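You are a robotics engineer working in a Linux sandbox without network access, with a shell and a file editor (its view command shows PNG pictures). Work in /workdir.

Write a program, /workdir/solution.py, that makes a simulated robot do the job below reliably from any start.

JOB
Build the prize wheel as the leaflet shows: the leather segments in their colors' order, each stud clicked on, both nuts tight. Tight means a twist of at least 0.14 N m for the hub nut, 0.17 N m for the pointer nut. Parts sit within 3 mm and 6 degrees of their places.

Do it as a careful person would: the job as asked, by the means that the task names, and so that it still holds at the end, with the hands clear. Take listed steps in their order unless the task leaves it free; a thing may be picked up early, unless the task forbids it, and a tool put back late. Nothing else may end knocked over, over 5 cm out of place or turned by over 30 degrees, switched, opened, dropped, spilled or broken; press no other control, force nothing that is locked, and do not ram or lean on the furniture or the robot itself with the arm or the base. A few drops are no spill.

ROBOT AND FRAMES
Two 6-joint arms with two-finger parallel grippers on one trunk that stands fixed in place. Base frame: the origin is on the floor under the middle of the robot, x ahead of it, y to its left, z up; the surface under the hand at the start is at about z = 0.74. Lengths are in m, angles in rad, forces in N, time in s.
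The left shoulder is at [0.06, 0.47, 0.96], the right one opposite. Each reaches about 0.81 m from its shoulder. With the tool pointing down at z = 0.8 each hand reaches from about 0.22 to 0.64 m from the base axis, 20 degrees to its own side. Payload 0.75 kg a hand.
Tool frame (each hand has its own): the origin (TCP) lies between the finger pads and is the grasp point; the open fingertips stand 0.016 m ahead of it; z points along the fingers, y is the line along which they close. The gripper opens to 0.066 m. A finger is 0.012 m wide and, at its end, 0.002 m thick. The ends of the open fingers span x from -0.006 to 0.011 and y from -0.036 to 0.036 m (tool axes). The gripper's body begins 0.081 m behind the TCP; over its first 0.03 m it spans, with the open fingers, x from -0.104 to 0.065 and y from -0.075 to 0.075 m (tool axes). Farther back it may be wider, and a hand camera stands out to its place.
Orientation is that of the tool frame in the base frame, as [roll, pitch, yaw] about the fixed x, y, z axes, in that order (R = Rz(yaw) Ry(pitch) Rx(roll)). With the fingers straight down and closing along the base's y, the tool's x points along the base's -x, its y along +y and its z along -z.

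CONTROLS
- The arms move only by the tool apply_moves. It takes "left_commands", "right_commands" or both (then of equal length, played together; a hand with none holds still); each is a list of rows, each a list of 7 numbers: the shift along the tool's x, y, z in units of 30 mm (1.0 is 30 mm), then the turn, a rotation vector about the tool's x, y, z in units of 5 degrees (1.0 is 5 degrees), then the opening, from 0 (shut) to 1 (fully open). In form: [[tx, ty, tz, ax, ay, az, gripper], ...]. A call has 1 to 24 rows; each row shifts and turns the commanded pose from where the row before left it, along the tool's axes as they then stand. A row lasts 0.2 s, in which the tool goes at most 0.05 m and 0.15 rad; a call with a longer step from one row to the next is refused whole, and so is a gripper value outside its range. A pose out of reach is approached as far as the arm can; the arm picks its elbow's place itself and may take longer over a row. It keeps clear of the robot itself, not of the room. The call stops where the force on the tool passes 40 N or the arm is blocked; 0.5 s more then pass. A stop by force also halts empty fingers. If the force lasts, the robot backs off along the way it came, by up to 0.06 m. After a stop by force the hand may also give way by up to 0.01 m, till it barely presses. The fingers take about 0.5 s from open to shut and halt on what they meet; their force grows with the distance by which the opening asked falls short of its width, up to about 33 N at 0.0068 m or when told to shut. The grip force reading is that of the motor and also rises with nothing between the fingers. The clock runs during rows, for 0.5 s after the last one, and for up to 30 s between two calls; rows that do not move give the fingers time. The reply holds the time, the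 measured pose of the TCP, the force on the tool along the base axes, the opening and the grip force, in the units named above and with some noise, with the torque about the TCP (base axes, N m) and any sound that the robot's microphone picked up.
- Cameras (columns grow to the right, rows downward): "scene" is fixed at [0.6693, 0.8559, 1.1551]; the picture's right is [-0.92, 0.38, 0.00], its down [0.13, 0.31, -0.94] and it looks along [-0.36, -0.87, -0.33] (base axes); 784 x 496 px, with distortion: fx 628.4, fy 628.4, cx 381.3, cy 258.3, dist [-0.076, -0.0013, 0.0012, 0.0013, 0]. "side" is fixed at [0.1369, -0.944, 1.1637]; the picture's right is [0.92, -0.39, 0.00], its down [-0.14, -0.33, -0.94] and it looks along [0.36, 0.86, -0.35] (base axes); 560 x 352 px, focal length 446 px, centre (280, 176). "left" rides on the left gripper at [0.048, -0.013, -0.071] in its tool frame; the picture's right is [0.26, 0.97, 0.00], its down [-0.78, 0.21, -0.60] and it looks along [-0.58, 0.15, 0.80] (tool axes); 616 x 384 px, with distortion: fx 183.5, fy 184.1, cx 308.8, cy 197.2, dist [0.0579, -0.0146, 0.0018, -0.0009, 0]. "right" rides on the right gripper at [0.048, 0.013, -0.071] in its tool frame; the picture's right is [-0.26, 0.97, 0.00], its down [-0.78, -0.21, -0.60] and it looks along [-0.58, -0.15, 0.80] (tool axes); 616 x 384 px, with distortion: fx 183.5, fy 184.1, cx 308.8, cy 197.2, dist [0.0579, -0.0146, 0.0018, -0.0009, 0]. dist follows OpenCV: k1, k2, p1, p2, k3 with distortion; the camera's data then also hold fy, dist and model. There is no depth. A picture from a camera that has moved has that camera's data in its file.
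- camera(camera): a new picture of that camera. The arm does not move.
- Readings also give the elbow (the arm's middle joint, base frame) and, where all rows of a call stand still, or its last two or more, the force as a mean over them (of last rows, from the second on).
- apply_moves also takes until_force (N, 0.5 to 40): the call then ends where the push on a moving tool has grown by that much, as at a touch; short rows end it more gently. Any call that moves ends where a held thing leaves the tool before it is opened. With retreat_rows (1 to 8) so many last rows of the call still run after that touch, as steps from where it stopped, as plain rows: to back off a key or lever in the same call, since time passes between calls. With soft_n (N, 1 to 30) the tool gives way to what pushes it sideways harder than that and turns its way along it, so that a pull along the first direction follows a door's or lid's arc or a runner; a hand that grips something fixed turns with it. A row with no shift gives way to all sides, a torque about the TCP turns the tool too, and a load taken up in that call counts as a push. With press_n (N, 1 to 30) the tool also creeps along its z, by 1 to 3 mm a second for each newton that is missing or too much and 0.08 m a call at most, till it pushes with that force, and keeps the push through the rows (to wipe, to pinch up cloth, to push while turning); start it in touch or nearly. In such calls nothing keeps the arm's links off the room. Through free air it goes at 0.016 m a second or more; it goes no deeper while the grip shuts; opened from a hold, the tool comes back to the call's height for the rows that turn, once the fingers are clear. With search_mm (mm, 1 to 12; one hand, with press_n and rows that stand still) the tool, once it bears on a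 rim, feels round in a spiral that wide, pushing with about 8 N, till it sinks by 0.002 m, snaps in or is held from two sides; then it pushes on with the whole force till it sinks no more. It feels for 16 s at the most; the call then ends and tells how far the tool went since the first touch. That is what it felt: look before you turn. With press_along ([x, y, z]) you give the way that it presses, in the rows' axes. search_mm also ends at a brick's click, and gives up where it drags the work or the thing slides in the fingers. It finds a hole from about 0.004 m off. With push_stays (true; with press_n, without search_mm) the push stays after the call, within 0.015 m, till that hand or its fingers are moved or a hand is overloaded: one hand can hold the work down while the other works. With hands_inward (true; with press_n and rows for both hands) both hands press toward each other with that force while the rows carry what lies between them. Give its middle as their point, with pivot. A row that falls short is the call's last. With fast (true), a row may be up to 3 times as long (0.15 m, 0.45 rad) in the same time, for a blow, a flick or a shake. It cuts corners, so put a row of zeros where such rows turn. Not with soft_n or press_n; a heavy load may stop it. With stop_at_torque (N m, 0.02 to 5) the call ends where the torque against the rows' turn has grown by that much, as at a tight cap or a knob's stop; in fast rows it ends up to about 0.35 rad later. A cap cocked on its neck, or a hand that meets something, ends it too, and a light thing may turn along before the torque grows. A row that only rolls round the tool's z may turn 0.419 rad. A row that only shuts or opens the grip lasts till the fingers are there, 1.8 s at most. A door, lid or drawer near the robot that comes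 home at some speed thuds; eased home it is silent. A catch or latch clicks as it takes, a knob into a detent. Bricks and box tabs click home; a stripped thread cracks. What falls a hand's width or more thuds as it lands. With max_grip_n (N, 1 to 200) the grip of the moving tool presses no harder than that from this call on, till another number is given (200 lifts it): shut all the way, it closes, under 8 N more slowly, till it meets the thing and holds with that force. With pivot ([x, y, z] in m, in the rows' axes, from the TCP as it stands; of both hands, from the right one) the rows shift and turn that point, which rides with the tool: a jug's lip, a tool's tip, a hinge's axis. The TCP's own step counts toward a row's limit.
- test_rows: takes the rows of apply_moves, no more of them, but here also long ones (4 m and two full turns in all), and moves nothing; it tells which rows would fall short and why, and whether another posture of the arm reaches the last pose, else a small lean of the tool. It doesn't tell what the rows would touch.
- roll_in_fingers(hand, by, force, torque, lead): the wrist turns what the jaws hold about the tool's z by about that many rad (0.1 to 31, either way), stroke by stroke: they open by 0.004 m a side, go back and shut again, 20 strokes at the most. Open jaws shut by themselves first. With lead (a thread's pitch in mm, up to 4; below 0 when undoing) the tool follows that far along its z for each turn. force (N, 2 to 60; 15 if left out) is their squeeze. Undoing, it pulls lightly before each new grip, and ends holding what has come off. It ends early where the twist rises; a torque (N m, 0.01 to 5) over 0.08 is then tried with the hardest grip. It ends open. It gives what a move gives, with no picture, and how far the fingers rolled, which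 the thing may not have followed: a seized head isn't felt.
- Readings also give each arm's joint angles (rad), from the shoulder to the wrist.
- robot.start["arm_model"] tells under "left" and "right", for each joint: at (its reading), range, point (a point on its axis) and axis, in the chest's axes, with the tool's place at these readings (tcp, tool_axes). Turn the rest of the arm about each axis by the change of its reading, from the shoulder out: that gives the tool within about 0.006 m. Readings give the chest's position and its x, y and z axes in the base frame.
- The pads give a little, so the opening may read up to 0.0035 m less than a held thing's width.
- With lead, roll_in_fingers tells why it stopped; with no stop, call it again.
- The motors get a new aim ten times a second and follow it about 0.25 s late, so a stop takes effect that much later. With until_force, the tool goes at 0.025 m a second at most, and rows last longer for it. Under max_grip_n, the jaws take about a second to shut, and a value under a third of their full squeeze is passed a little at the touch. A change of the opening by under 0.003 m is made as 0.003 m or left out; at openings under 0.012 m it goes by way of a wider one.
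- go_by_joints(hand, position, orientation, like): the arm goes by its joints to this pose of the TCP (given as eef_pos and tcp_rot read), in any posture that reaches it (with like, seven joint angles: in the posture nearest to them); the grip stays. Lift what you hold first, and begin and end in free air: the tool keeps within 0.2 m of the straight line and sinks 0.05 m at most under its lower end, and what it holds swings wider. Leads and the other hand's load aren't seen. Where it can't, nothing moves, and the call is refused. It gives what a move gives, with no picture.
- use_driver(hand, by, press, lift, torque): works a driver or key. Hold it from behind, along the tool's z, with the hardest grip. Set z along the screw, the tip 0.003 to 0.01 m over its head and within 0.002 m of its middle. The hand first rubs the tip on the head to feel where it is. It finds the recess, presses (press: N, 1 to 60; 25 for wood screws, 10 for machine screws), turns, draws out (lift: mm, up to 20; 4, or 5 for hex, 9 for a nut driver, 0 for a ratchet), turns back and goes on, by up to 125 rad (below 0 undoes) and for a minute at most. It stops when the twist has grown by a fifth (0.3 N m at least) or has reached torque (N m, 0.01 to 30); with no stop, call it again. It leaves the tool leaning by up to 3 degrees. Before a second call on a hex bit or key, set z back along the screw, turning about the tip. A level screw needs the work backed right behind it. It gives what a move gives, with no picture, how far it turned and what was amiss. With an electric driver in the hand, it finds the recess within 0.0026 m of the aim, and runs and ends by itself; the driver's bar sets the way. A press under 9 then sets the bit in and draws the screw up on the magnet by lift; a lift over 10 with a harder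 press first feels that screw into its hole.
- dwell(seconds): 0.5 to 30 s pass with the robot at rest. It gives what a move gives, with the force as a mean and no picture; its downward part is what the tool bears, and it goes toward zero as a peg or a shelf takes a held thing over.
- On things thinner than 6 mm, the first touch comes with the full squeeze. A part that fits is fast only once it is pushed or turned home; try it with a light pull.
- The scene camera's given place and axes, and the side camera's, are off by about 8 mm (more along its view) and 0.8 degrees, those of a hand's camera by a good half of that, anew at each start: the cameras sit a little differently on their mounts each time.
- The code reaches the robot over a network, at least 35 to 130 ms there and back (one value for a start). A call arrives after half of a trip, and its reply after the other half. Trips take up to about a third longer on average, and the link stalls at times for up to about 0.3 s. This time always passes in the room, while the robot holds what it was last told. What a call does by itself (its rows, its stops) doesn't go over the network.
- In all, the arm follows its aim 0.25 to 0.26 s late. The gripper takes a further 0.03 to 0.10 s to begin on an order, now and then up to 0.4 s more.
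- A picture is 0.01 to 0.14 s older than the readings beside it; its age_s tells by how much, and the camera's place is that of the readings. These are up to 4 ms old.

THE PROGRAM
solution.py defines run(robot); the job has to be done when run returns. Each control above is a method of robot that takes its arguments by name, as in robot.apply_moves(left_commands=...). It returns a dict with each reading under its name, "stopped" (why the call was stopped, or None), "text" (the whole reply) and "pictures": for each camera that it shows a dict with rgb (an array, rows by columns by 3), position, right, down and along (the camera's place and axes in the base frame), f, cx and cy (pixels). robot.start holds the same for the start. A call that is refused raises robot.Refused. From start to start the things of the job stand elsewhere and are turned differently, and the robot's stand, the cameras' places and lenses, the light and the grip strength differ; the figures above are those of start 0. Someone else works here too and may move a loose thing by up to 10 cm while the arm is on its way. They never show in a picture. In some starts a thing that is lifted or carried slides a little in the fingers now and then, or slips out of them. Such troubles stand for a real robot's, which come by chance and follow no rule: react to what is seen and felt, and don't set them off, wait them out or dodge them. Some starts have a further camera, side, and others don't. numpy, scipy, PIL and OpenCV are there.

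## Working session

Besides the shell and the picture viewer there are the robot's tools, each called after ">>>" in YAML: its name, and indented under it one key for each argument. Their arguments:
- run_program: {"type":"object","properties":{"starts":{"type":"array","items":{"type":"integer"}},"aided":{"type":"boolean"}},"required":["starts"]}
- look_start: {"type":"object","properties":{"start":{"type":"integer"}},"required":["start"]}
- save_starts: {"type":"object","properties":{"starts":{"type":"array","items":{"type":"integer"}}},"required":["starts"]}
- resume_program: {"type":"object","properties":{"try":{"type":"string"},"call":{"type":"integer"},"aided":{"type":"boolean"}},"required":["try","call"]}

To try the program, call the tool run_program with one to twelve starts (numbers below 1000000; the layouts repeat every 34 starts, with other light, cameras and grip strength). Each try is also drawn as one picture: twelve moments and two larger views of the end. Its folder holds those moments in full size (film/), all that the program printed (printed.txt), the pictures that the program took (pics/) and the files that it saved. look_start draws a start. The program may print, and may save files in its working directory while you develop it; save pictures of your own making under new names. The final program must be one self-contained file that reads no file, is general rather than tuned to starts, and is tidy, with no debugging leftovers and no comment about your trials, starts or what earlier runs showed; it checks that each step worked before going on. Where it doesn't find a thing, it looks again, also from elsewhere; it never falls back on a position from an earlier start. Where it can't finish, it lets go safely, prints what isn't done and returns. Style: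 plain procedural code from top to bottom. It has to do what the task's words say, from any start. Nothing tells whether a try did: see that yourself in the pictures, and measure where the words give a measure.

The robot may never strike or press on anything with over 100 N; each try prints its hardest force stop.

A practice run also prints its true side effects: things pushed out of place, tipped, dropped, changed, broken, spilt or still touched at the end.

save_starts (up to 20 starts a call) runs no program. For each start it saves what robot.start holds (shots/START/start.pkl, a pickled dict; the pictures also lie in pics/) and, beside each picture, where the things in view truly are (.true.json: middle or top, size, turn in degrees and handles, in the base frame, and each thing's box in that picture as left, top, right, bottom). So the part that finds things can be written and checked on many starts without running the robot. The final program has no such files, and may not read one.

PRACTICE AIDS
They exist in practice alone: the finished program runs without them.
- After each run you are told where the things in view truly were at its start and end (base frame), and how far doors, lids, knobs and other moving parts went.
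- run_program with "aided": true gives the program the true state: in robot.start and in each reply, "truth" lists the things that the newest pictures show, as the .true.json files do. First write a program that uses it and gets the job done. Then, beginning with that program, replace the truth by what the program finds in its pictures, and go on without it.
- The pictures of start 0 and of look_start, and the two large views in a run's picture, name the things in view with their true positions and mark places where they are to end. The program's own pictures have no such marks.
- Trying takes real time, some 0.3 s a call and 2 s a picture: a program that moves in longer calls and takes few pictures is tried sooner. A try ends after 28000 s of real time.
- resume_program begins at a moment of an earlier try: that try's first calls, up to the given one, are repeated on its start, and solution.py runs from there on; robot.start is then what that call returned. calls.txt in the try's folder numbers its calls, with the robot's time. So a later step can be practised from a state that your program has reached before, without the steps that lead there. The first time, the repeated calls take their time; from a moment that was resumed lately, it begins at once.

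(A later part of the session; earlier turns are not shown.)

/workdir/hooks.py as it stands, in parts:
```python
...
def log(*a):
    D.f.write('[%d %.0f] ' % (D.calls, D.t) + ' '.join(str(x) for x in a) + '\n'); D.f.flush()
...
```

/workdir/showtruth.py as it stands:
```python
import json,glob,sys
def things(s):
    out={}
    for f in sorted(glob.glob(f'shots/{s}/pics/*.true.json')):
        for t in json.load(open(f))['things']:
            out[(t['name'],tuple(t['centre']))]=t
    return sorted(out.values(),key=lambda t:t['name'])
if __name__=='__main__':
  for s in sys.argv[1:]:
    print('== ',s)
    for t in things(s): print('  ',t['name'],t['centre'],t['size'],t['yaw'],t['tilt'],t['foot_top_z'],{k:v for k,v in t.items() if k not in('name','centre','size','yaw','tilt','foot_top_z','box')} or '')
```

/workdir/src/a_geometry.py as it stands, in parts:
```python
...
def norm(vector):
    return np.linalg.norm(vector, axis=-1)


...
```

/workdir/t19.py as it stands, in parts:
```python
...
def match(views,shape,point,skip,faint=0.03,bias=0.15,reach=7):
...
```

```bash
cd /workdir && cat src/d_tiny.py src/e_survey.py src/c_edges.py
```

```text
# ---------------------------------------------------------------- finding small shiny parts by their outline

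# The radius and the height (mm) of the circle that each of them shows from above.
CIRCLES = {'pointer nut': (12.2, 13.5), 'stud': (7.8, 7.5)}
ALL_STANCES = [spin(yaw * Z) @ spin(tilt * DEG * Y) for tilt in (0, 30, 60, 90, 110, 130, 155, 180)
               for yaw in np.linspace(0, 2 * np.pi, max(1, round(18 * np.sin(tilt * DEG))), endpoint=False)]


def edge_field(rgb):
    """A complex number for each pixel: near one in size at a clear edge, with twice the edge's angle."""
    tones = np.log(rgb.clip(0) + 16)
    slopes = (cv2.Sobel(tones, cv2.CV_32F, 1, 0) + 1j * cv2.Sobel(tones, cv2.CV_32F, 0, 1)) / 8
    return np.square(slopes).sum(2) / (np.square(abs(slopes)).sum(2) + 0.027 ** 2)


def round_spots(views, kind, skip):
    """The places at which the views, seen from above, agree on a circle like that of a part; the best first."""
    radius, height = CIRCLES[kind]
    corner = np.array([0.2, -0.7])
    grid = np.dstack(np.meshgrid(corner[0] + np.arange(580) * MM, corner[1] + np.arange(1400) * MM, [0], indexing='ij'))
    floors = floor_height(grid)
    steps = np.arange(-int(radius) - 4, int(radius) + 5)
    offsets = np.add.outer(1j * steps, steps)
    ring = np.exp(-0.5 * np.square((abs(offsets) - radius) / 1.1))
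    kernel = ring / ring.sum() * np.exp(2j * np.angle(offsets))
    totals, weights = np.zeros((2, *floors.shape), np.float32)
    for view in views:
        enter(view)
        camera = place(view.hand.camera)
        free, reach = open_pixels(view, blockers(view, [*skip, world.things['mat']]), 5), camera[2, 3] - MAT
        first, last = ((camera[:2, 3] + np.array([[-reach], [reach]]) - corner) / MM).clip(0).astype(int)
        window = np.s_[first[0]:last[0], first[1]:last[1]]
        for floor in np.unique(floors[window]):
            points = grid[window] + (floor + height * MM) * Z
            seen = carry(inverse(camera), points)
            pixels = project(view, seen).astype(np.float32)
            shown = cv2.remap(free, pixels, None, cv2.INTER_NEAREST) * (seen[..., 2] > 0.02)
            field = edge_field(cv2.remap(view.rgb, pixels, None, cv2.INTER_CUBIC)) * shown
            fit = cv2.filter2D(field.real, -1, kernel.real) + cv2.filter2D(field.imag, -1, kernel.imag)
            weight = shown * (floors[window] == floor) * (1 - (norm((points - camera[:3, 3])[..., :2]) / reach) ** 2)
            totals[window] += weight.clip(0) * cv2.dilate(fit, disk(3))
            weights[window] += weight.clip(0)
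    for hand in world.hands.values():
        recall(hand)
    merit = totals / (weights + 0.4) * in_work_area(grid)
    peaks = (merit == cv2.dilate(merit, disk(2 * int(radius) + 5))) & (merit > 0.2)
    log('spots', kind, np.sort(merit[peaks])[::-1][:8].round(2))
    return list((grid[peaks] + (floors[peaks, None] + height * MM) * Z)[np.argsort(-merit[peaks])])


def match_stance(views, shape, point, skip):
    """The pose in which a part near a point best explains some close views, and how well it does."""
    steps = np.arange(-10, 11) * MM
    shifts = np.dstack(np.meshgrid(steps, steps, [0]))
    floors = {floor_height(point + 0.015 * spin(k * Z)[:, 0]) for k in range(6)}
    frames = [raised(rested(shape, rotation, point), floor - floor_height(point))
              for rotation in ALL_STANCES for floor in floors]
    totals = np.zeros((len(frames), *shifts.shape[:2]))
    for view in views:
        enter(view)
        to_camera, others = inverse(place(view.hand.camera)), blockers(view, skip)
        field, tones = edge_field(view.rgb) * view.inside, np.log(view.rgb.clip(0).mean(2) + 16)
        moves = project(view, carry(to_camera, point + shifts)) - project(view, carry(to_camera, point))
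        girth = np.pi * shape.width * view.lens[0, 0] / carry(to_camera, point)[2] / 1.5

        def sample(image, pixels):
            cells = np.clip((pixels + moves[:, :, None]).round().astype(int), 0, np.array(image.shape[::-1]) - 1)
            return image[cells[..., 1], cells[..., 0]]

        for frame, total in zip(to_camera @ frames, totals):
            points, spans, _ = visible_edges(view, shape, frame, others)
            pixels, across, _ = edge_rows(view, frame, points, spans)
            merit = ((sample(field, pixels) * (across @ [1, -1j]) ** 2).real - 0.15).sum(2) / girth
            for rim in shape.holes:
                centre = carry(frame, rim.mean(0))
                facing = -centre @ frame[:3, 2] / norm(centre) * (1 if rim[0, 2] > 0 else -1)
                hole, face = (sample(tones, project(view, centre + size * (carry(frame, rim) - centre)))
                              for size in (0.4, 1.7))
                darkness = np.percentile(face, 25, axis=2) - hole.mean(2)
                merit += np.clip(2 * facing - 0.5, 0, 1) * np.clip(0.6 * darkness - 0.18, -0.3, 0.18)
            total += cv2.dilate(merit, disk(3)) / len(views)
    totals += np.interp([lean(frame) / DEG for frame in frames], (0, 30, 60, 90), (0.12, -0.1, -0.1, 0))[:, None, None]
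    D.match = totals, frames
    best = np.unravel_index(totals.argmax(), totals.shape)
    return pose(shifts[best[1:]]) @ frames[best[0]], totals[best]


CELL = 4 * MM
SEGMENTS = ('blue', 'cream', 'red', 'green', 'black', 'yellow')
STUDS = tuple(f'stud {number}' for number in range(1, 7))
PARTS = {'plinth': ('plinth', 'slate'), 'disc': ('disc', 'brown'), **{name: ('segment', name) for name in SEGMENTS},
         'cover': ('cover', 'silver'), 'bush': ('bush', 'silver'), 'arrow': ('arrow', 'orange'),
         'post': ('post', 'brown'), 'hub nut': ('hub nut', 'black'), 'pointer nut': ('pointer nut', None),
         **{name: ('stud', None) for name in STUDS}}


def find_camera_mount(views):
    """Learns how a camera sits on its gripper from the fingers in its pictures."""
    view = Record(**vars(views[0]))
    view.rgb = np.percentile([other.rgb for other in views], 75, axis=0).astype(np.float32)
    camera, sides = view.hand.camera, finger_frames(np.eye(4), view.opening)
    blades = solid([carry(side, BLADE * MM) / MM for side in sides])
    blades.sharp[:] = False
    for reaches in ((24, 18, 12, 9, 6, 4), (4, 3, 2, 1.5)):
        tool = inverse(camera.local)
        rows = relative_sway(view.hand.wobble, camera)
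        roots = [(solid([KNUCKLE * [1.1, 1, 1], FINGER_ROOT]), tool @ side) for side in sides]
        if reaches[0] > 4:
            fit = Record(frame=tool)
        fit = fit_shape(view, blades, fit.frame, tool, rows @ world.covariance @ rows.T, roots, reaches)
    if fit.score > 0.6:
        correct(0.5 * fit.rows @ rows, 0.5 * (fit.misses - fit.rows @ gap(fit.frame, tool)))
    return fit.score


def find_mat(views):
    """Enters the mat where its outline holds the most of its own colour and the least of the table's."""
    corner, votes = np.array([0, -0.8]), np.zeros((250, 400), np.float32)
    for view in views:
        enter(view)
        ground = spot(view, pixel_grid(view), MAT)[0]
        near = view.inside & in_work_area(ground) & (norm(ground - place(view.hand.camera)[:3, 3]) < 0.45)
        for colour, vote in ((0, 1), (1, -1)):
            shown = cv2.erode((colour_map(view) == colour).astype(np.uint8), disk(3)) > 0
            cells = ((ground[shown & near, :2] - corner) / CELL).astype(int)
            votes[cells[:, 0], cells[:, 1]] += vote
    choices = []
    for yaw in range(-15, 16):
        turn = cv2.getRotationMatrix2D((200, 125), yaw, 1)
        square_on = cv2.warpAffine(votes.clip(-1, 1), turn, (400, 250), flags=cv2.WARP_INVERSE_MAP)
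        _, merit, _, centre = cv2.minMaxLoc(cv2.blur(square_on, (MAT_SIZE[::-1] / CELL).astype(int) | 1))
        choices.append((merit, pose([*((turn @ [*centre, 1])[::-1] + 0.5) * CELL + corner, TABLE], spin(yaw * DEG * Z))))
    merit, frame = max(choices, key=lambda choice: choice[0])
    if merit < 0.2:
        raise Trouble('the mat is not to be seen')
    mat = put_thing('mat', 'mat', frame, np.diag(np.square([6 * MM, 6 * MM, 0.1 * MM, 1e-4, 1e-4, 0.012])))
    for view in views:
        enter(view)
        seen = track(view, mat)
        log('mat', merit, frame[:2, 3], heading(frame[:3, 0]) / DEG, place(mat)[:2, 3], heading(place(mat)[:3, 0]) / DEG, seen, mat.score)


def find_leaflet(views):
    """Enters the leaflet, behind the mat, where its rim shows as paper and the table round it does not."""
    rim = [(4, y, 7) for y in range(-200, 201, 20)] + [(0.577 * z, y, z) for z in range(10, 100, 10) for y in (-203, 203)]
    table = [(-8, y, 0) for y in range(-200, 201, 20)] + [(x, y, 0) for x in range(0, 27, 3) for y in (-222, 222)]
    frames = place(world.things['mat']) @ [pose([x * MM, y * MM, 0], spin(yaw * DEG * Z)) for x in range(165, 300, 6)
                                           for y in range(-120, 121, 8) for yaw in range(-16, 17, 2)]
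    points = np.einsum('fij,pj->fpi', frames[:, :3, :3], np.array(rim + table) * MM) + frames[:, None, :3, 3]
    votes, weights = np.zeros((2, *points.shape[:2]))
    for view in views:
        enter(view)
        paper = np.isin(colour_map(view), [list(COLOURS).index(name) for name in ('silver', 'cream', 'black')])
        seen = carry(inverse(place(view.hand.camera)), points)
        pixels = project(view, seen).astype(np.float32)
        weight = cv2.remap(open_pixels(view, blockers(view), 5), pixels, None, cv2.INTER_NEAREST) * (seen[..., 2] > 0.02)
        weights += weight / norm(seen) ** 2
        votes += weight / norm(seen) ** 2 * cv2.remap(2 * np.float32(paper) - 1, pixels, None, cv2.INTER_LINEAR)
    merits = votes / (weights + 1) @ np.repeat([1, -1], len(rim))
    put_thing('leaflet', 'leaflet', frames[merits.argmax()], np.zeros((6, 6)))
    log('leaflet', merits.max() / len(rim) / 2, (inverse(place(world.things['mat'])) @ frames[merits.argmax()])[:2, 3])


def find_part(name, views, floor=MAT, tumbled=False, around=None):
    """Searches views for a part and enters it where it shows best. Tells whether it was found."""
    kind, colour = PARTS[name]
    skip = [world.things.get(name)] + [thing for thing in wheel() if floor > MAT and PARTS[thing.name][1] != colour]
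    found = []
    for view in views:
        enter(view)
        found += search(view, kind, colour, skip, floor, tumbled, around)
    groups = [sorted((fit for fit in found if norm(fit.point - first.point) < doubt_of_place(first)),
                     key=lambda fit: -fit.merit) for first in found]
    for hand in world.hands.values():
        recall(hand)
    group = max(groups, key=lambda fits: fits[0].merit + 0.1 * (fits[1].merit if fits[1:] else 0), default=None)
    if group is None or group[0].merit < 1.15:
        return False
    thing = put_thing(name, kind, group[0].rest, resting_doubt(SHAPES[kind], group[0].rest))
    for fit in group:
        if fit.merit > max(1.15, group[0].merit - 0.3):
            enter(fit.view)
            absorb(fit.view, thing, fit)
            recall(fit.view.hand)
    return True


def match_part(name, views, point):
    """Enters a small part as close views show it near a point. Tells whether it is there."""
    kind = PARTS[name][0]
    frame, merit = match_stance(views, SHAPES[kind], point, [world.things.get(name)])
    log('match', name, '%.2f lean %.0f' % (merit, lean(frame) / DEG), ((carry(frame, SHAPES[kind].middle) - point) * 1e3).round(1))
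    if merit > 0.42:
        thing = put_thing(name, kind, frame, resting_doubt(SHAPES[kind], frame, 2 * MM, 0.15))
        for view in views:
            enter(view)
            log('  track', track(view, thing), '%.2f' % thing.score)
    recall(views[0].hand)
    return merit > 0.42


def doubt_of_place(fit):
    return 0.012 if 'mat' in world.things else 0.05


def study(views):
    """Works out the arms' errors, the mat and all parts from a round of pictures."""
    for hand in world.hands.values():
        own = [view for view in views if view.hand is hand]
        find_camera_mount(own)
        learn_cast(own)
    large = [name for name, (kind, _) in PARTS.items() if kind not in CIRCLES]
    for name in large:
        find_part(name, views)
    find_mat(views)
    find_leaflet(views)
    for name in large:
        if find_part(name, views):
            world.things[name].sure = True
    for kind in CIRCLES:
        for name, point in zip([name for name in PARTS if PARTS[name][0] == kind], round_spots(views, kind, [])):
            frame = rested(SHAPES[kind], np.eye(3), point)
            put_thing(name, kind, frame, resting_doubt(SHAPES[kind], frame, 3 * MM))


# ---------------------------------------------------------------- fitting shapes to pictures

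def make_view(hand, picture):
    """A picture without its distortion, with the arm's state when it was taken."""
    lens = np.array([[picture['f'], 0, picture['cx']], [0, picture.get('fy', picture['f']), picture['cy']], [0, 0, 1]])
    maps = cv2.initUndistortRectifyMap(lens, np.asarray(picture.get('dist', np.zeros(5)), float), None, lens,
                                       picture['rgb'].shape[1::-1], cv2.CV_32FC1)
    rgb = cv2.remap(picture['rgb'].astype(np.float32), *maps, cv2.INTER_CUBIC, borderMode=cv2.BORDER_REPLICATE)
    inside = cv2.remap(np.ones(rgb.shape[:2], np.uint8), *maps, cv2.INTER_NEAREST)
    tool = inverse(hand.shoulder) @ camera_reading(picture) @ inverse(hand.mount)
    return Record(hand=hand, joints=joints_for(hand.side, tool), opening=hand.opening, lens=lens,
                  rgb=cv2.GaussianBlur(rgb, (0, 0), 0.5), inside=cv2.erode(inside, np.ones((5, 5)), borderValue=0) > 0,
                  colours=None)


def enter(view):
    """Puts the arm of the estimate where it was for a view."""
    set_joints(view.hand, view.joints)
    view.hand.opening = view.opening


def project(view, points):
    """The pixels of points that are given in the camera's axes."""
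    return (points / np.maximum(points[..., 2:], 1e-3)) @ view.lens[:2].T


def finger_frames(tool, opening):
    return [tool @ pose(side * opening / 2 * Y, np.diag([1, side, 1])) for side in (1, -1)]


def blockers(view, skip=()):
    """The fingers and all known things, as shapes and frames in the camera's axes."""
    to_camera = inverse(place(view.hand.camera))
    found = [(FINGER, frame) for frame in finger_frames(inverse(view.hand.camera.local), view.opening)]
    return found + [(thing.shape, to_camera @ place(thing)) for thing in world.things.values() if thing not in skip]


def near_rays(eye, rays, ball):
    along = np.clip(rays @ (ball.middle - eye) / np.square(rays).sum(1), 0, 1)
    return norm(eye + along[:, None] * rays - ball.middle) < ball.radius + 3 * MM


def hidden(points, bodies, margin):
    """Which points the bodies, grown by a margin, hide from the camera."""
    result = np.zeros(len(points), bool)
    for shape, frame in bodies:
        eye, rays = -frame[:3, 3] @ frame[:3, :3], points @ frame[:3, :3]
        if not near_rays(eye, rays, shape).any():
            continue
        for hull in shape.hulls:
            near = near_rays(eye, rays, hull)
            slope = rays[near] @ hull.planes[:, :3].T + 1e-12
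            reach = (margin - hull.planes[:, 3] - hull.planes[:, :3] @ eye) / slope
            result[near] |= np.where(slope < 0, reach, 0).max(1) < np.where(slope > 0, reach, 1).min(1).clip(max=0.995)
    return result


def visible_edges(view, shape, frame, others):
    """Points along the edges of a shape that the view shows, and the edges' directions."""
    eye = -frame[:3, 3] @ frame[:3, :3]
    facing = np.einsum('ej,ekj->ek', eye - shape.ends[:, 0], shape.normals) > 0
    ends = shape.ends[(facing[:, 0] != facing[:, 1]) | (facing[:, 0] & shape.sharp)]
    span = ends[:, 1] - ends[:, 0]
    lengths = norm(np.cross(span, ends[:, 0] - eye)) / norm(ends - eye).prod(1) * view.lens[0, 0]
    totals = np.cumsum(lengths)
    stations = np.arange(0.5, totals[-1], max(1.5, totals[-1] / 600))
    edge = np.searchsorted(totals, stations)
    points = ends[edge, 1] - span[edge] * ((totals[edge] - stations) / lengths[edge])[:, None]
    seen = carry(frame, points)
    column, row = np.clip(project(view, seen).round(), 0, np.array(view.inside.shape[::-1]) - 1).astype(int).T
    keep = view.inside[row, column] & (seen[:, 2] > 0.02)
    own = ~hidden(seen, [(shape, frame)], -0.15 * MM)
    keep &= own
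    keep[keep] = ~hidden(seen[keep], others, 0.0)
    return points[keep], span[edge][keep], keep.sum() / max(own.sum(), 1)


def find_edges(view, pixels, across, reach):
    """How far along `across` the picture has an edge near each pixel, and how strong it is."""
    steps = np.arange(-reach - 1, reach + 1.01, 0.5)
    line = pixels[:, None] + steps[:, None] * across[:, None]
    along = (across @ [[0, 1], [-1, 0]])[:, None]
    profile = sum(cv2.remap(view.rgb, (line + shift * along).astype(np.float32), None, cv2.INTER_CUBIC,
                            borderMode=cv2.BORDER_REPLICATE) for shift in (-0.8, 0, 0.8)) / 3
    slope = norm(profile[:, 2:] - profile[:, :-2])
    before, here, after = slope[:, :-2], slope[:, 1:-1], slope[:, 2:]
    merit = ((here >= before) & (here > after)) * np.minimum(here, 40) * np.exp(-1.5 * (steps[2:-2] / reach) ** 2)
    best = np.arange(len(pixels)), merit.argmax(1)
    bend = np.minimum(before[best] - 2 * here[best] + after[best], -1e-6)
    offset = np.clip(0.25 * (before[best] - after[best]) / bend, -0.5, 0.5)
    return steps[2:-2][best[1]] + offset, here[best] * (merit[best] > 0)


def edge_rows(view, frame, points, spans):
    """The pixels of edge points, the directions across the edges, and how far nudges move them that way."""
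    seen = carry(frame, points)
    pixels = project(view, seen)
    tangents = project(view, carry(frame, points + 1e-3 * spans)) - pixels
    across = tangents @ [[0, 1], [-1, 0]] / (norm(tangents)[:, None] + 1e-12)
    pull = (across @ view.lens[:2] - (across * pixels).sum(1)[:, None] * Z) / seen[:, 2:] @ frame[:3, :3]
    return pixels, across, np.c_[pull, np.cross(points, pull)]


def fit_shape(view, shape, frame, expected, doubt, others, reaches):
    """Moves a shape, given in the camera's axes, onto the picture's edges; doubt is expected's covariance."""
    stiffness = np.linalg.inv(doubt + 1e-12 * np.eye(6))
    for reach in reaches:
        points, spans, shown = visible_edges(view, shape, frame, others)
        if len(points) < 10:
            return None
        pixels, across, rows = edge_rows(view, frame, points, spans)
        offsets, strengths = find_edges(view, pixels, across, reach)
        step = np.zeros(6)
        for _ in range(4):
            weights = np.minimum(strengths / 20, 1) ** 2 / (1 + ((offsets - rows @ step) / (0.35 * reach)) ** 2)
            weights *= 1 / (0.3 * reach) ** 2 / (3 + len(points) / 40)
            step = np.linalg.solve(rows.T @ (rows * weights[:, None]) + stiffness,
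                                   rows.T @ (weights * offsets) + stiffness @ gap(frame, expected))
        frame, offsets = nudge(frame, step), offsets - rows @ step
    packed = np.linalg.qr(np.c_[rows, offsets] * np.sqrt(weights)[:, None], mode='r')[:6]
    score = np.mean(np.minimum(strengths / 12, 1) / (1 + (offsets / 0.8) ** 4))
    return Record(frame=frame, rows=packed[:, :6], misses=packed[:, 6], score=score, shown=shown, count=len(points))


def absorb(view, thing, sighting):
    """Lets the filter learn from a fitted shape, unless it contradicts what is known."""
    camera = view.hand.camera
    expected = inverse(place(camera)) @ place(thing)
    period = 2 * np.pi / thing.shape.symmetry if thing.shape.symmetry else 1e-3
    turn = pose(rotation=spin(round(heading((inverse(sighting.frame) @ expected)[:, 0]) / period) * period * Z))
    rows = sighting.rows @ adjoint(turn) @ relative_sway(thing, camera)
    misses = sighting.misses - sighting.rows @ adjoint(turn) @ gap(sighting.frame @ turn, expected)
    # Blur changes a thing's apparent size, so that tells little about a small thing's distance.
    ray = carry(sighting.frame, thing.shape.middle) @ sighting.frame[:3, :3]
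    blur = sighting.rows[:, :3] @ ray * 0.2 * MM / thing.shape.radius
    scaling = np.linalg.inv(np.linalg.cholesky(np.eye(6) + np.outer(blur, blur)))
    rows, misses = scaling @ rows, scaling @ misses
    surprise = misses @ np.linalg.solve(rows @ world.covariance @ rows.T + np.eye(6), misses)
    if surprise < 60:
        correct(rows, misses)
    return surprise < 60


def track(view, thing, least_score=0.0):
    """Fits a known thing where it is expected. Tells whether the view bears it out, or None if it can't tell."""
    riders = [other for other in world.things.values() if other.parent is thing and thing.kind == 'disc']
    shape = thing.shape
    if riders:
        shape = solid([hull.points / MM for hull in shape.hulls]
                      + [carry(rider.local, rider.shape.points) / MM for rider in riders])
    expected = inverse(place(view.hand.camera)) @ place(thing)
    rows = relative_sway(thing, view.hand.camera)
    doubt = rows @ world.covariance @ rows.T
    others = blockers(view, [thing] + riders)
    points, spans, shown = visible_edges(view, shape, expected, others)
    if len(points) < 15 or shown < 0.3 and len(points) < 80:
        return None
    sizes, axes = np.linalg.eigh(doubt)
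    root = axes * np.sqrt(sizes.clip(0))
    effects = edge_rows(view, expected, points, spans)[2] @ root
    ways = np.linalg.svd(effects, full_matrices=False)[2]
    moves = np.percentile(abs(effects @ ways.T), 90, axis=0)
    reaches = [reach for reach in (9, 6, 4) if reach < 2.5 * norm(moves)] + [3, 2, 1.5]
    starts = [nudge(expected, root @ way * side * pixels / move) for pixels in (7, 14, 21, 28) for side in (1, -1)
              for way, move in zip(ways[:3], moves) if pixels < 2.2 * move]
    best = None
    for start in [expected] + starts[:12]:
        fit = fit_shape(view, shape, start, expected, doubt, others, reaches)
        if fit and (best is None or fit.score > best.score):
            best = fit
        if best and best.score > 0.85:
            break
    thing.score = best.score if best else 0.0
    least_score = max(least_score, 0.45 if riders or thing.kind == 'stud' else 0.55)
    return bool(thing.score > least_score and absorb(view, thing, best))
```

```bash
cd /workdir && cp -r src src_v6 && cat edit.py && cat t83.py && cat t11.py && python3 - <<'E'
import re,glob,numpy as np
rows=[]
for f in sorted(glob.glob('runs/035_*/log.txt')):
    L=open(f).read().split('\n')
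    for i,l in enumerate(L):
        m=re.match(r'\[\d+ \d+\] grasp (.*) \[(.*)\]',l)
        if m: rows.append((f[-16:-8],m.group(1),np.array(m.group(2).split(),float)))
rows.sort(key=lambda r:-np.linalg.norm(r[2][:3]))
for r in rows[:25]: print(r)
print(len(rows))
E
grep -h "push" runs/035_*/log.txt | awk '{print $3,$4,$5,$6,$7,$8,$9}' | tr -d '[' | awk '{n[$2]++; s[$2]+=$5; if(!($2 in lo)||$5<lo[$2])lo[$2]=$5; if(!($2 in hi)||$5>hi[$2])hi[$2]=$5} END{for(k in n)print k,n[k],s[k]/n[k],lo[k],hi[k]}'
```

```text
def sub(f,a,b,n=1):
    f='/workdir/src/'+f;s=open(f).read(); assert s.count(a)>=1,(f,a); assert n==0 or s.count(a)==1,('ambiguous',f,a); open(f,'w').write(s.replace(a,b))
def cut(f,start,end,new):
    f='/workdir/src/'+f;s=open(f).read(); i=s.index(start); j=s.index(end,i+1) if end else len(s); open(f,'w').write(s[:i]+new+s[j:])
from t62 import *
import t54
load_state('runs/035_start228/st_survey.pkl');print([(n,middle(t)) for n,t in world.things.items() if t.kind=='stud'])
load_state('runs/035_start228/st_end.pkl');th=world.things['stud 6'];h=world.hands['left'];pt=middle(th)
for tilt in range(35,75,5):
    tool=pads_at(pt,tool_axes(outward(h,pt),tilt*DEG),MAT);print(tilt,joints_at(h,tool),strain(h,tool),room(tool,approach_opening(th)))
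from dev import *
import dev, time
from showtruth import things
G=vars(dev)
def synth(s):
    begin_estimate(START0); begin_motion(Record(start=START0))
    put_thing('mat','mat',pose([0.477,-0.06,TABLE]),np.eye(6)*1e-8); n=0
    for t in things(s):
        w=t['name'].split();name=w[0] if 'segment' in w else w[-1]
        if name=='stud': n+=1;name='stud %d'%n
        if name not in PARTS: continue
        kind=PARTS[name][0];R=spin((t['yaw']+(90 if name=='plinth' else -90 if name=='arrow' else 0))*DEG*Z)
        if t['tilt']>30: R=R@spin(min(t['tilt'],180)*DEG*Y)
        F=rested(SHAPES[kind],R,np.array(t['centre']))
        if 3<t['tilt']<=30: F[2,3]=MAT
        put_thing(name,kind,F,np.eye(6)*1e-8)
    world.things['mat'].local[:2,3]=world.things['plinth'].local[:2,3]+[0.029,0]
    for th in world.things.values():
        if th.kind!='mat': th.local=rested(th.shape,th.local[:3,:3],middle(th))
def real(path): 
    D.robot=None; load_state(path)
OUT=[]
def _log(*a):
    if a[0]=='PLAN':
        OUT.append('%s:%s'%(a[1][:3]+a[1][-1:]*(a[1][-1].isdigit()),'-' if not a[2] else '%s%d%s/%.1f'%(a[2][0][0],a[2][1],'@%d'%a[2][2] if a[2][2] else '',a[2][3])))
    elif a[0] in('RELAY','RIGHT','TROUBLE','DRAG','ASIDE'): OUT.append(' '.join(str(np.round(x,2)) if not isinstance(x,(str,Exception)) else str(x) for x in a))
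def _take(thing,plan): plan.hand.held=thing
def _put(hand,target):
    t=hand.held;hand.held=None;l=lean(target)
    t.local=rested(t.shape,same_turn(np.eye(4),target)[:3,:3] if l<45*DEG else spin(90*DEG*Y),carry(target,t.shape.middle))
def _turn(goal,tol):
    d=world.things['disc']
    for _ in range(8):
        rest=wrap(goal-wheel_turn())
        if abs(rest)<tol: return
        step=rest/np.ceil(abs(rest)/(75*DEG));p=plan_dial(step)
        if not p: step/=2;p=plan_dial(step)
        if not p: raise Trouble('dial')
        OUT.append('D'+p.hand.name[0]);d.local=turned(d.local,step)
def _slide(t):
    p=plan_slide(t) if t.kind in('segment','arrow') else None
    if not p: raise Trouble('noslide '+t.name)
    m=p.tools[-1]@inverse(p.tools[0]);OUT.append('SLIDE %.0fmm %.0f'%(norm((m@t.local-t.local)[:3,3])*1e3,heading(m[:,0])/DEG));t.local=m@t.local
def _drag(handle,p):
    _log('DRAG',p.hand.name,p.tilt,p.shift[:2]);P=world.things['plinth'];P.local=pose(p.shift)@P.local
def _mount(name):
    if name not in world.things:
        kind=PARTS[name][0];th=put_thing(name,kind,pose([0.42,0.3,MAT]),np.eye(6)*1e-8);L=world.hands['left'];th.local=free_places(th,L,L)[0].frame
    p=fetch(name);t=world.things[name];base=world.things[SEATS[t.kind][0]]
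    seat=min(open_seats(name),key=lambda seat:norm((place(base)@seat-p.target)[:3,3]))
    t.parent=base;t.local=same_turn(seat,inverse(place(base))@p.target);t.mounted=True;p.hand.held=None
G.update(drag=_drag,log=_log,take=_take,put_down=_put,turn_wheel=_turn,slide=_slide,locate=lambda n:world.things[n])
def go(s):
    OUT.clear();t0=time.time();synth(int(s)) if s.isdigit() else real(s);T=world.things
    try:
        span(world.hands['left'],place(T['plinth'])[:3,3])>0.7 and move_plinth(T['plinth'],near_both_arms);OUT.append('span %.3f'%span(world.hands['left'],place(T['plinth'])[:3,3]))
        for name in('bush','disc')+SEGMENTS+STUDS: _mount(name)
        move_plinth(T['disc'],under_right_arm);_mount('cover');_turn(-heading(T['red'].local[:3,3]),2*DEG)
        for name in('hub nut','post','arrow','pointer nut'): _mount(name)
    except Trouble as e: OUT.append('FAIL %s'%e)
    return '%s [%.0fs] '%(s,time.time()-t0)+' '.join(OUT)
if __name__=='__main__':
    from multiprocessing import Pool
    for r in Pool(2).imap(go,sys.argv[1:]): print(r,flush=True)
('start234', 'stud 6', array([-3.9, -1.6, -7.5,  0.1, -1.3, -0.2]))
('start237', 'stud 4', array([-4.4, -1.6, -7.2, -0. , -1.1, -0.8]))
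('start236', 'stud 6', array([-3.8, -1.4, -5.9,  0.2, -0.9, -0.3]))
('start230', 'stud 1', array([-2.8,  0.8, -6.2,  0.2, -0.6, -0.1]))
('start236', 'disc', array([-2.6, -0.3, -5.2,  0.3,  0.1, -0.2]))
('start233', 'stud 4', array([-3.1,  1.4, -4.7, -0.2, -0.1,  0.3]))
('start224', 'cover', array([-0.5,  2.3, -4.6, -0.3, -0.2,  0.3]))
('start236', 'pointer nut', array([-0.9,  0.9, -5. , -0.4, -0.1, -0.2]))
('start225', 'hub nut', array([-2.5, -0.9, -3.9,  0.4, -0.8, -0.2]))
('start232', 'black', array([-2. ,  0.2, -4.2,  0.4,  0.1, -0.2]))
('start230', 'bush', array([ 3.9,  0.4, -2.5,  0.1,  1.6, -0. ]))
('start232', 'post', array([-1.3, -3.3, -2.6,  0.3, -0.2,  0.3]))
('start228', 'bush', array([-2.2,  2.5, -2.7, -0.4,  0.1,  0.6]))
('start225', 'cream', array([-0.5,  1.3, -4. , -0.4,  0.2,  0.1]))
('start225', 'stud 6', array([-2.4, -0.5, -3.4,  0.2, -0.1,  0.5]))
('start231', 'arrow', array([-2.4, -2.4, -2.2,  0.4, -0.1,  0.1]))
('start229', 'red', array([ 2.4,  0.8, -3. ,  0.1,  0.1, -0.3]))
('start225', 'blue', array([ 0.1,  0.4, -3.9,  0.1,  0.1, -0.2]))
('start235', 'disc', array([-1.9,  0.2, -3.3, -0.2, -0.3,  0.1]))
('start228', 'stud 3', array([-0.1, -1.4, -3.5, -0.1, -0.6,  0.1]))
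('start225', 'stud 1', array([-2.1, -1.5, -2.7,  0.3, -0.4, -0.1]))
('start228', 'disc', array([ 2.8, -2.3,  0.2,  0.2,  0.7,  0.2]))
('start233', 'stud 2', array([ 0.7,  0.8, -3.4, -0.1, -0.1, -0.1]))
('start225', 'red', array([-1.1,  0.6, -3.3, -0. ,  0.1,  0.2]))
('start228', 'red', array([ 0.3, -3.5, -0.2,  0.8, -0.2,  0.4]))
304
3 59 -1.52203 -4.9 -0.1
12 52 0.275 -3.4 1.5
17 10 0.35 -3.1 1.7
22 2 -0.75 -2.6 1.1
27 2 -0.55 -2.3 1.2
```

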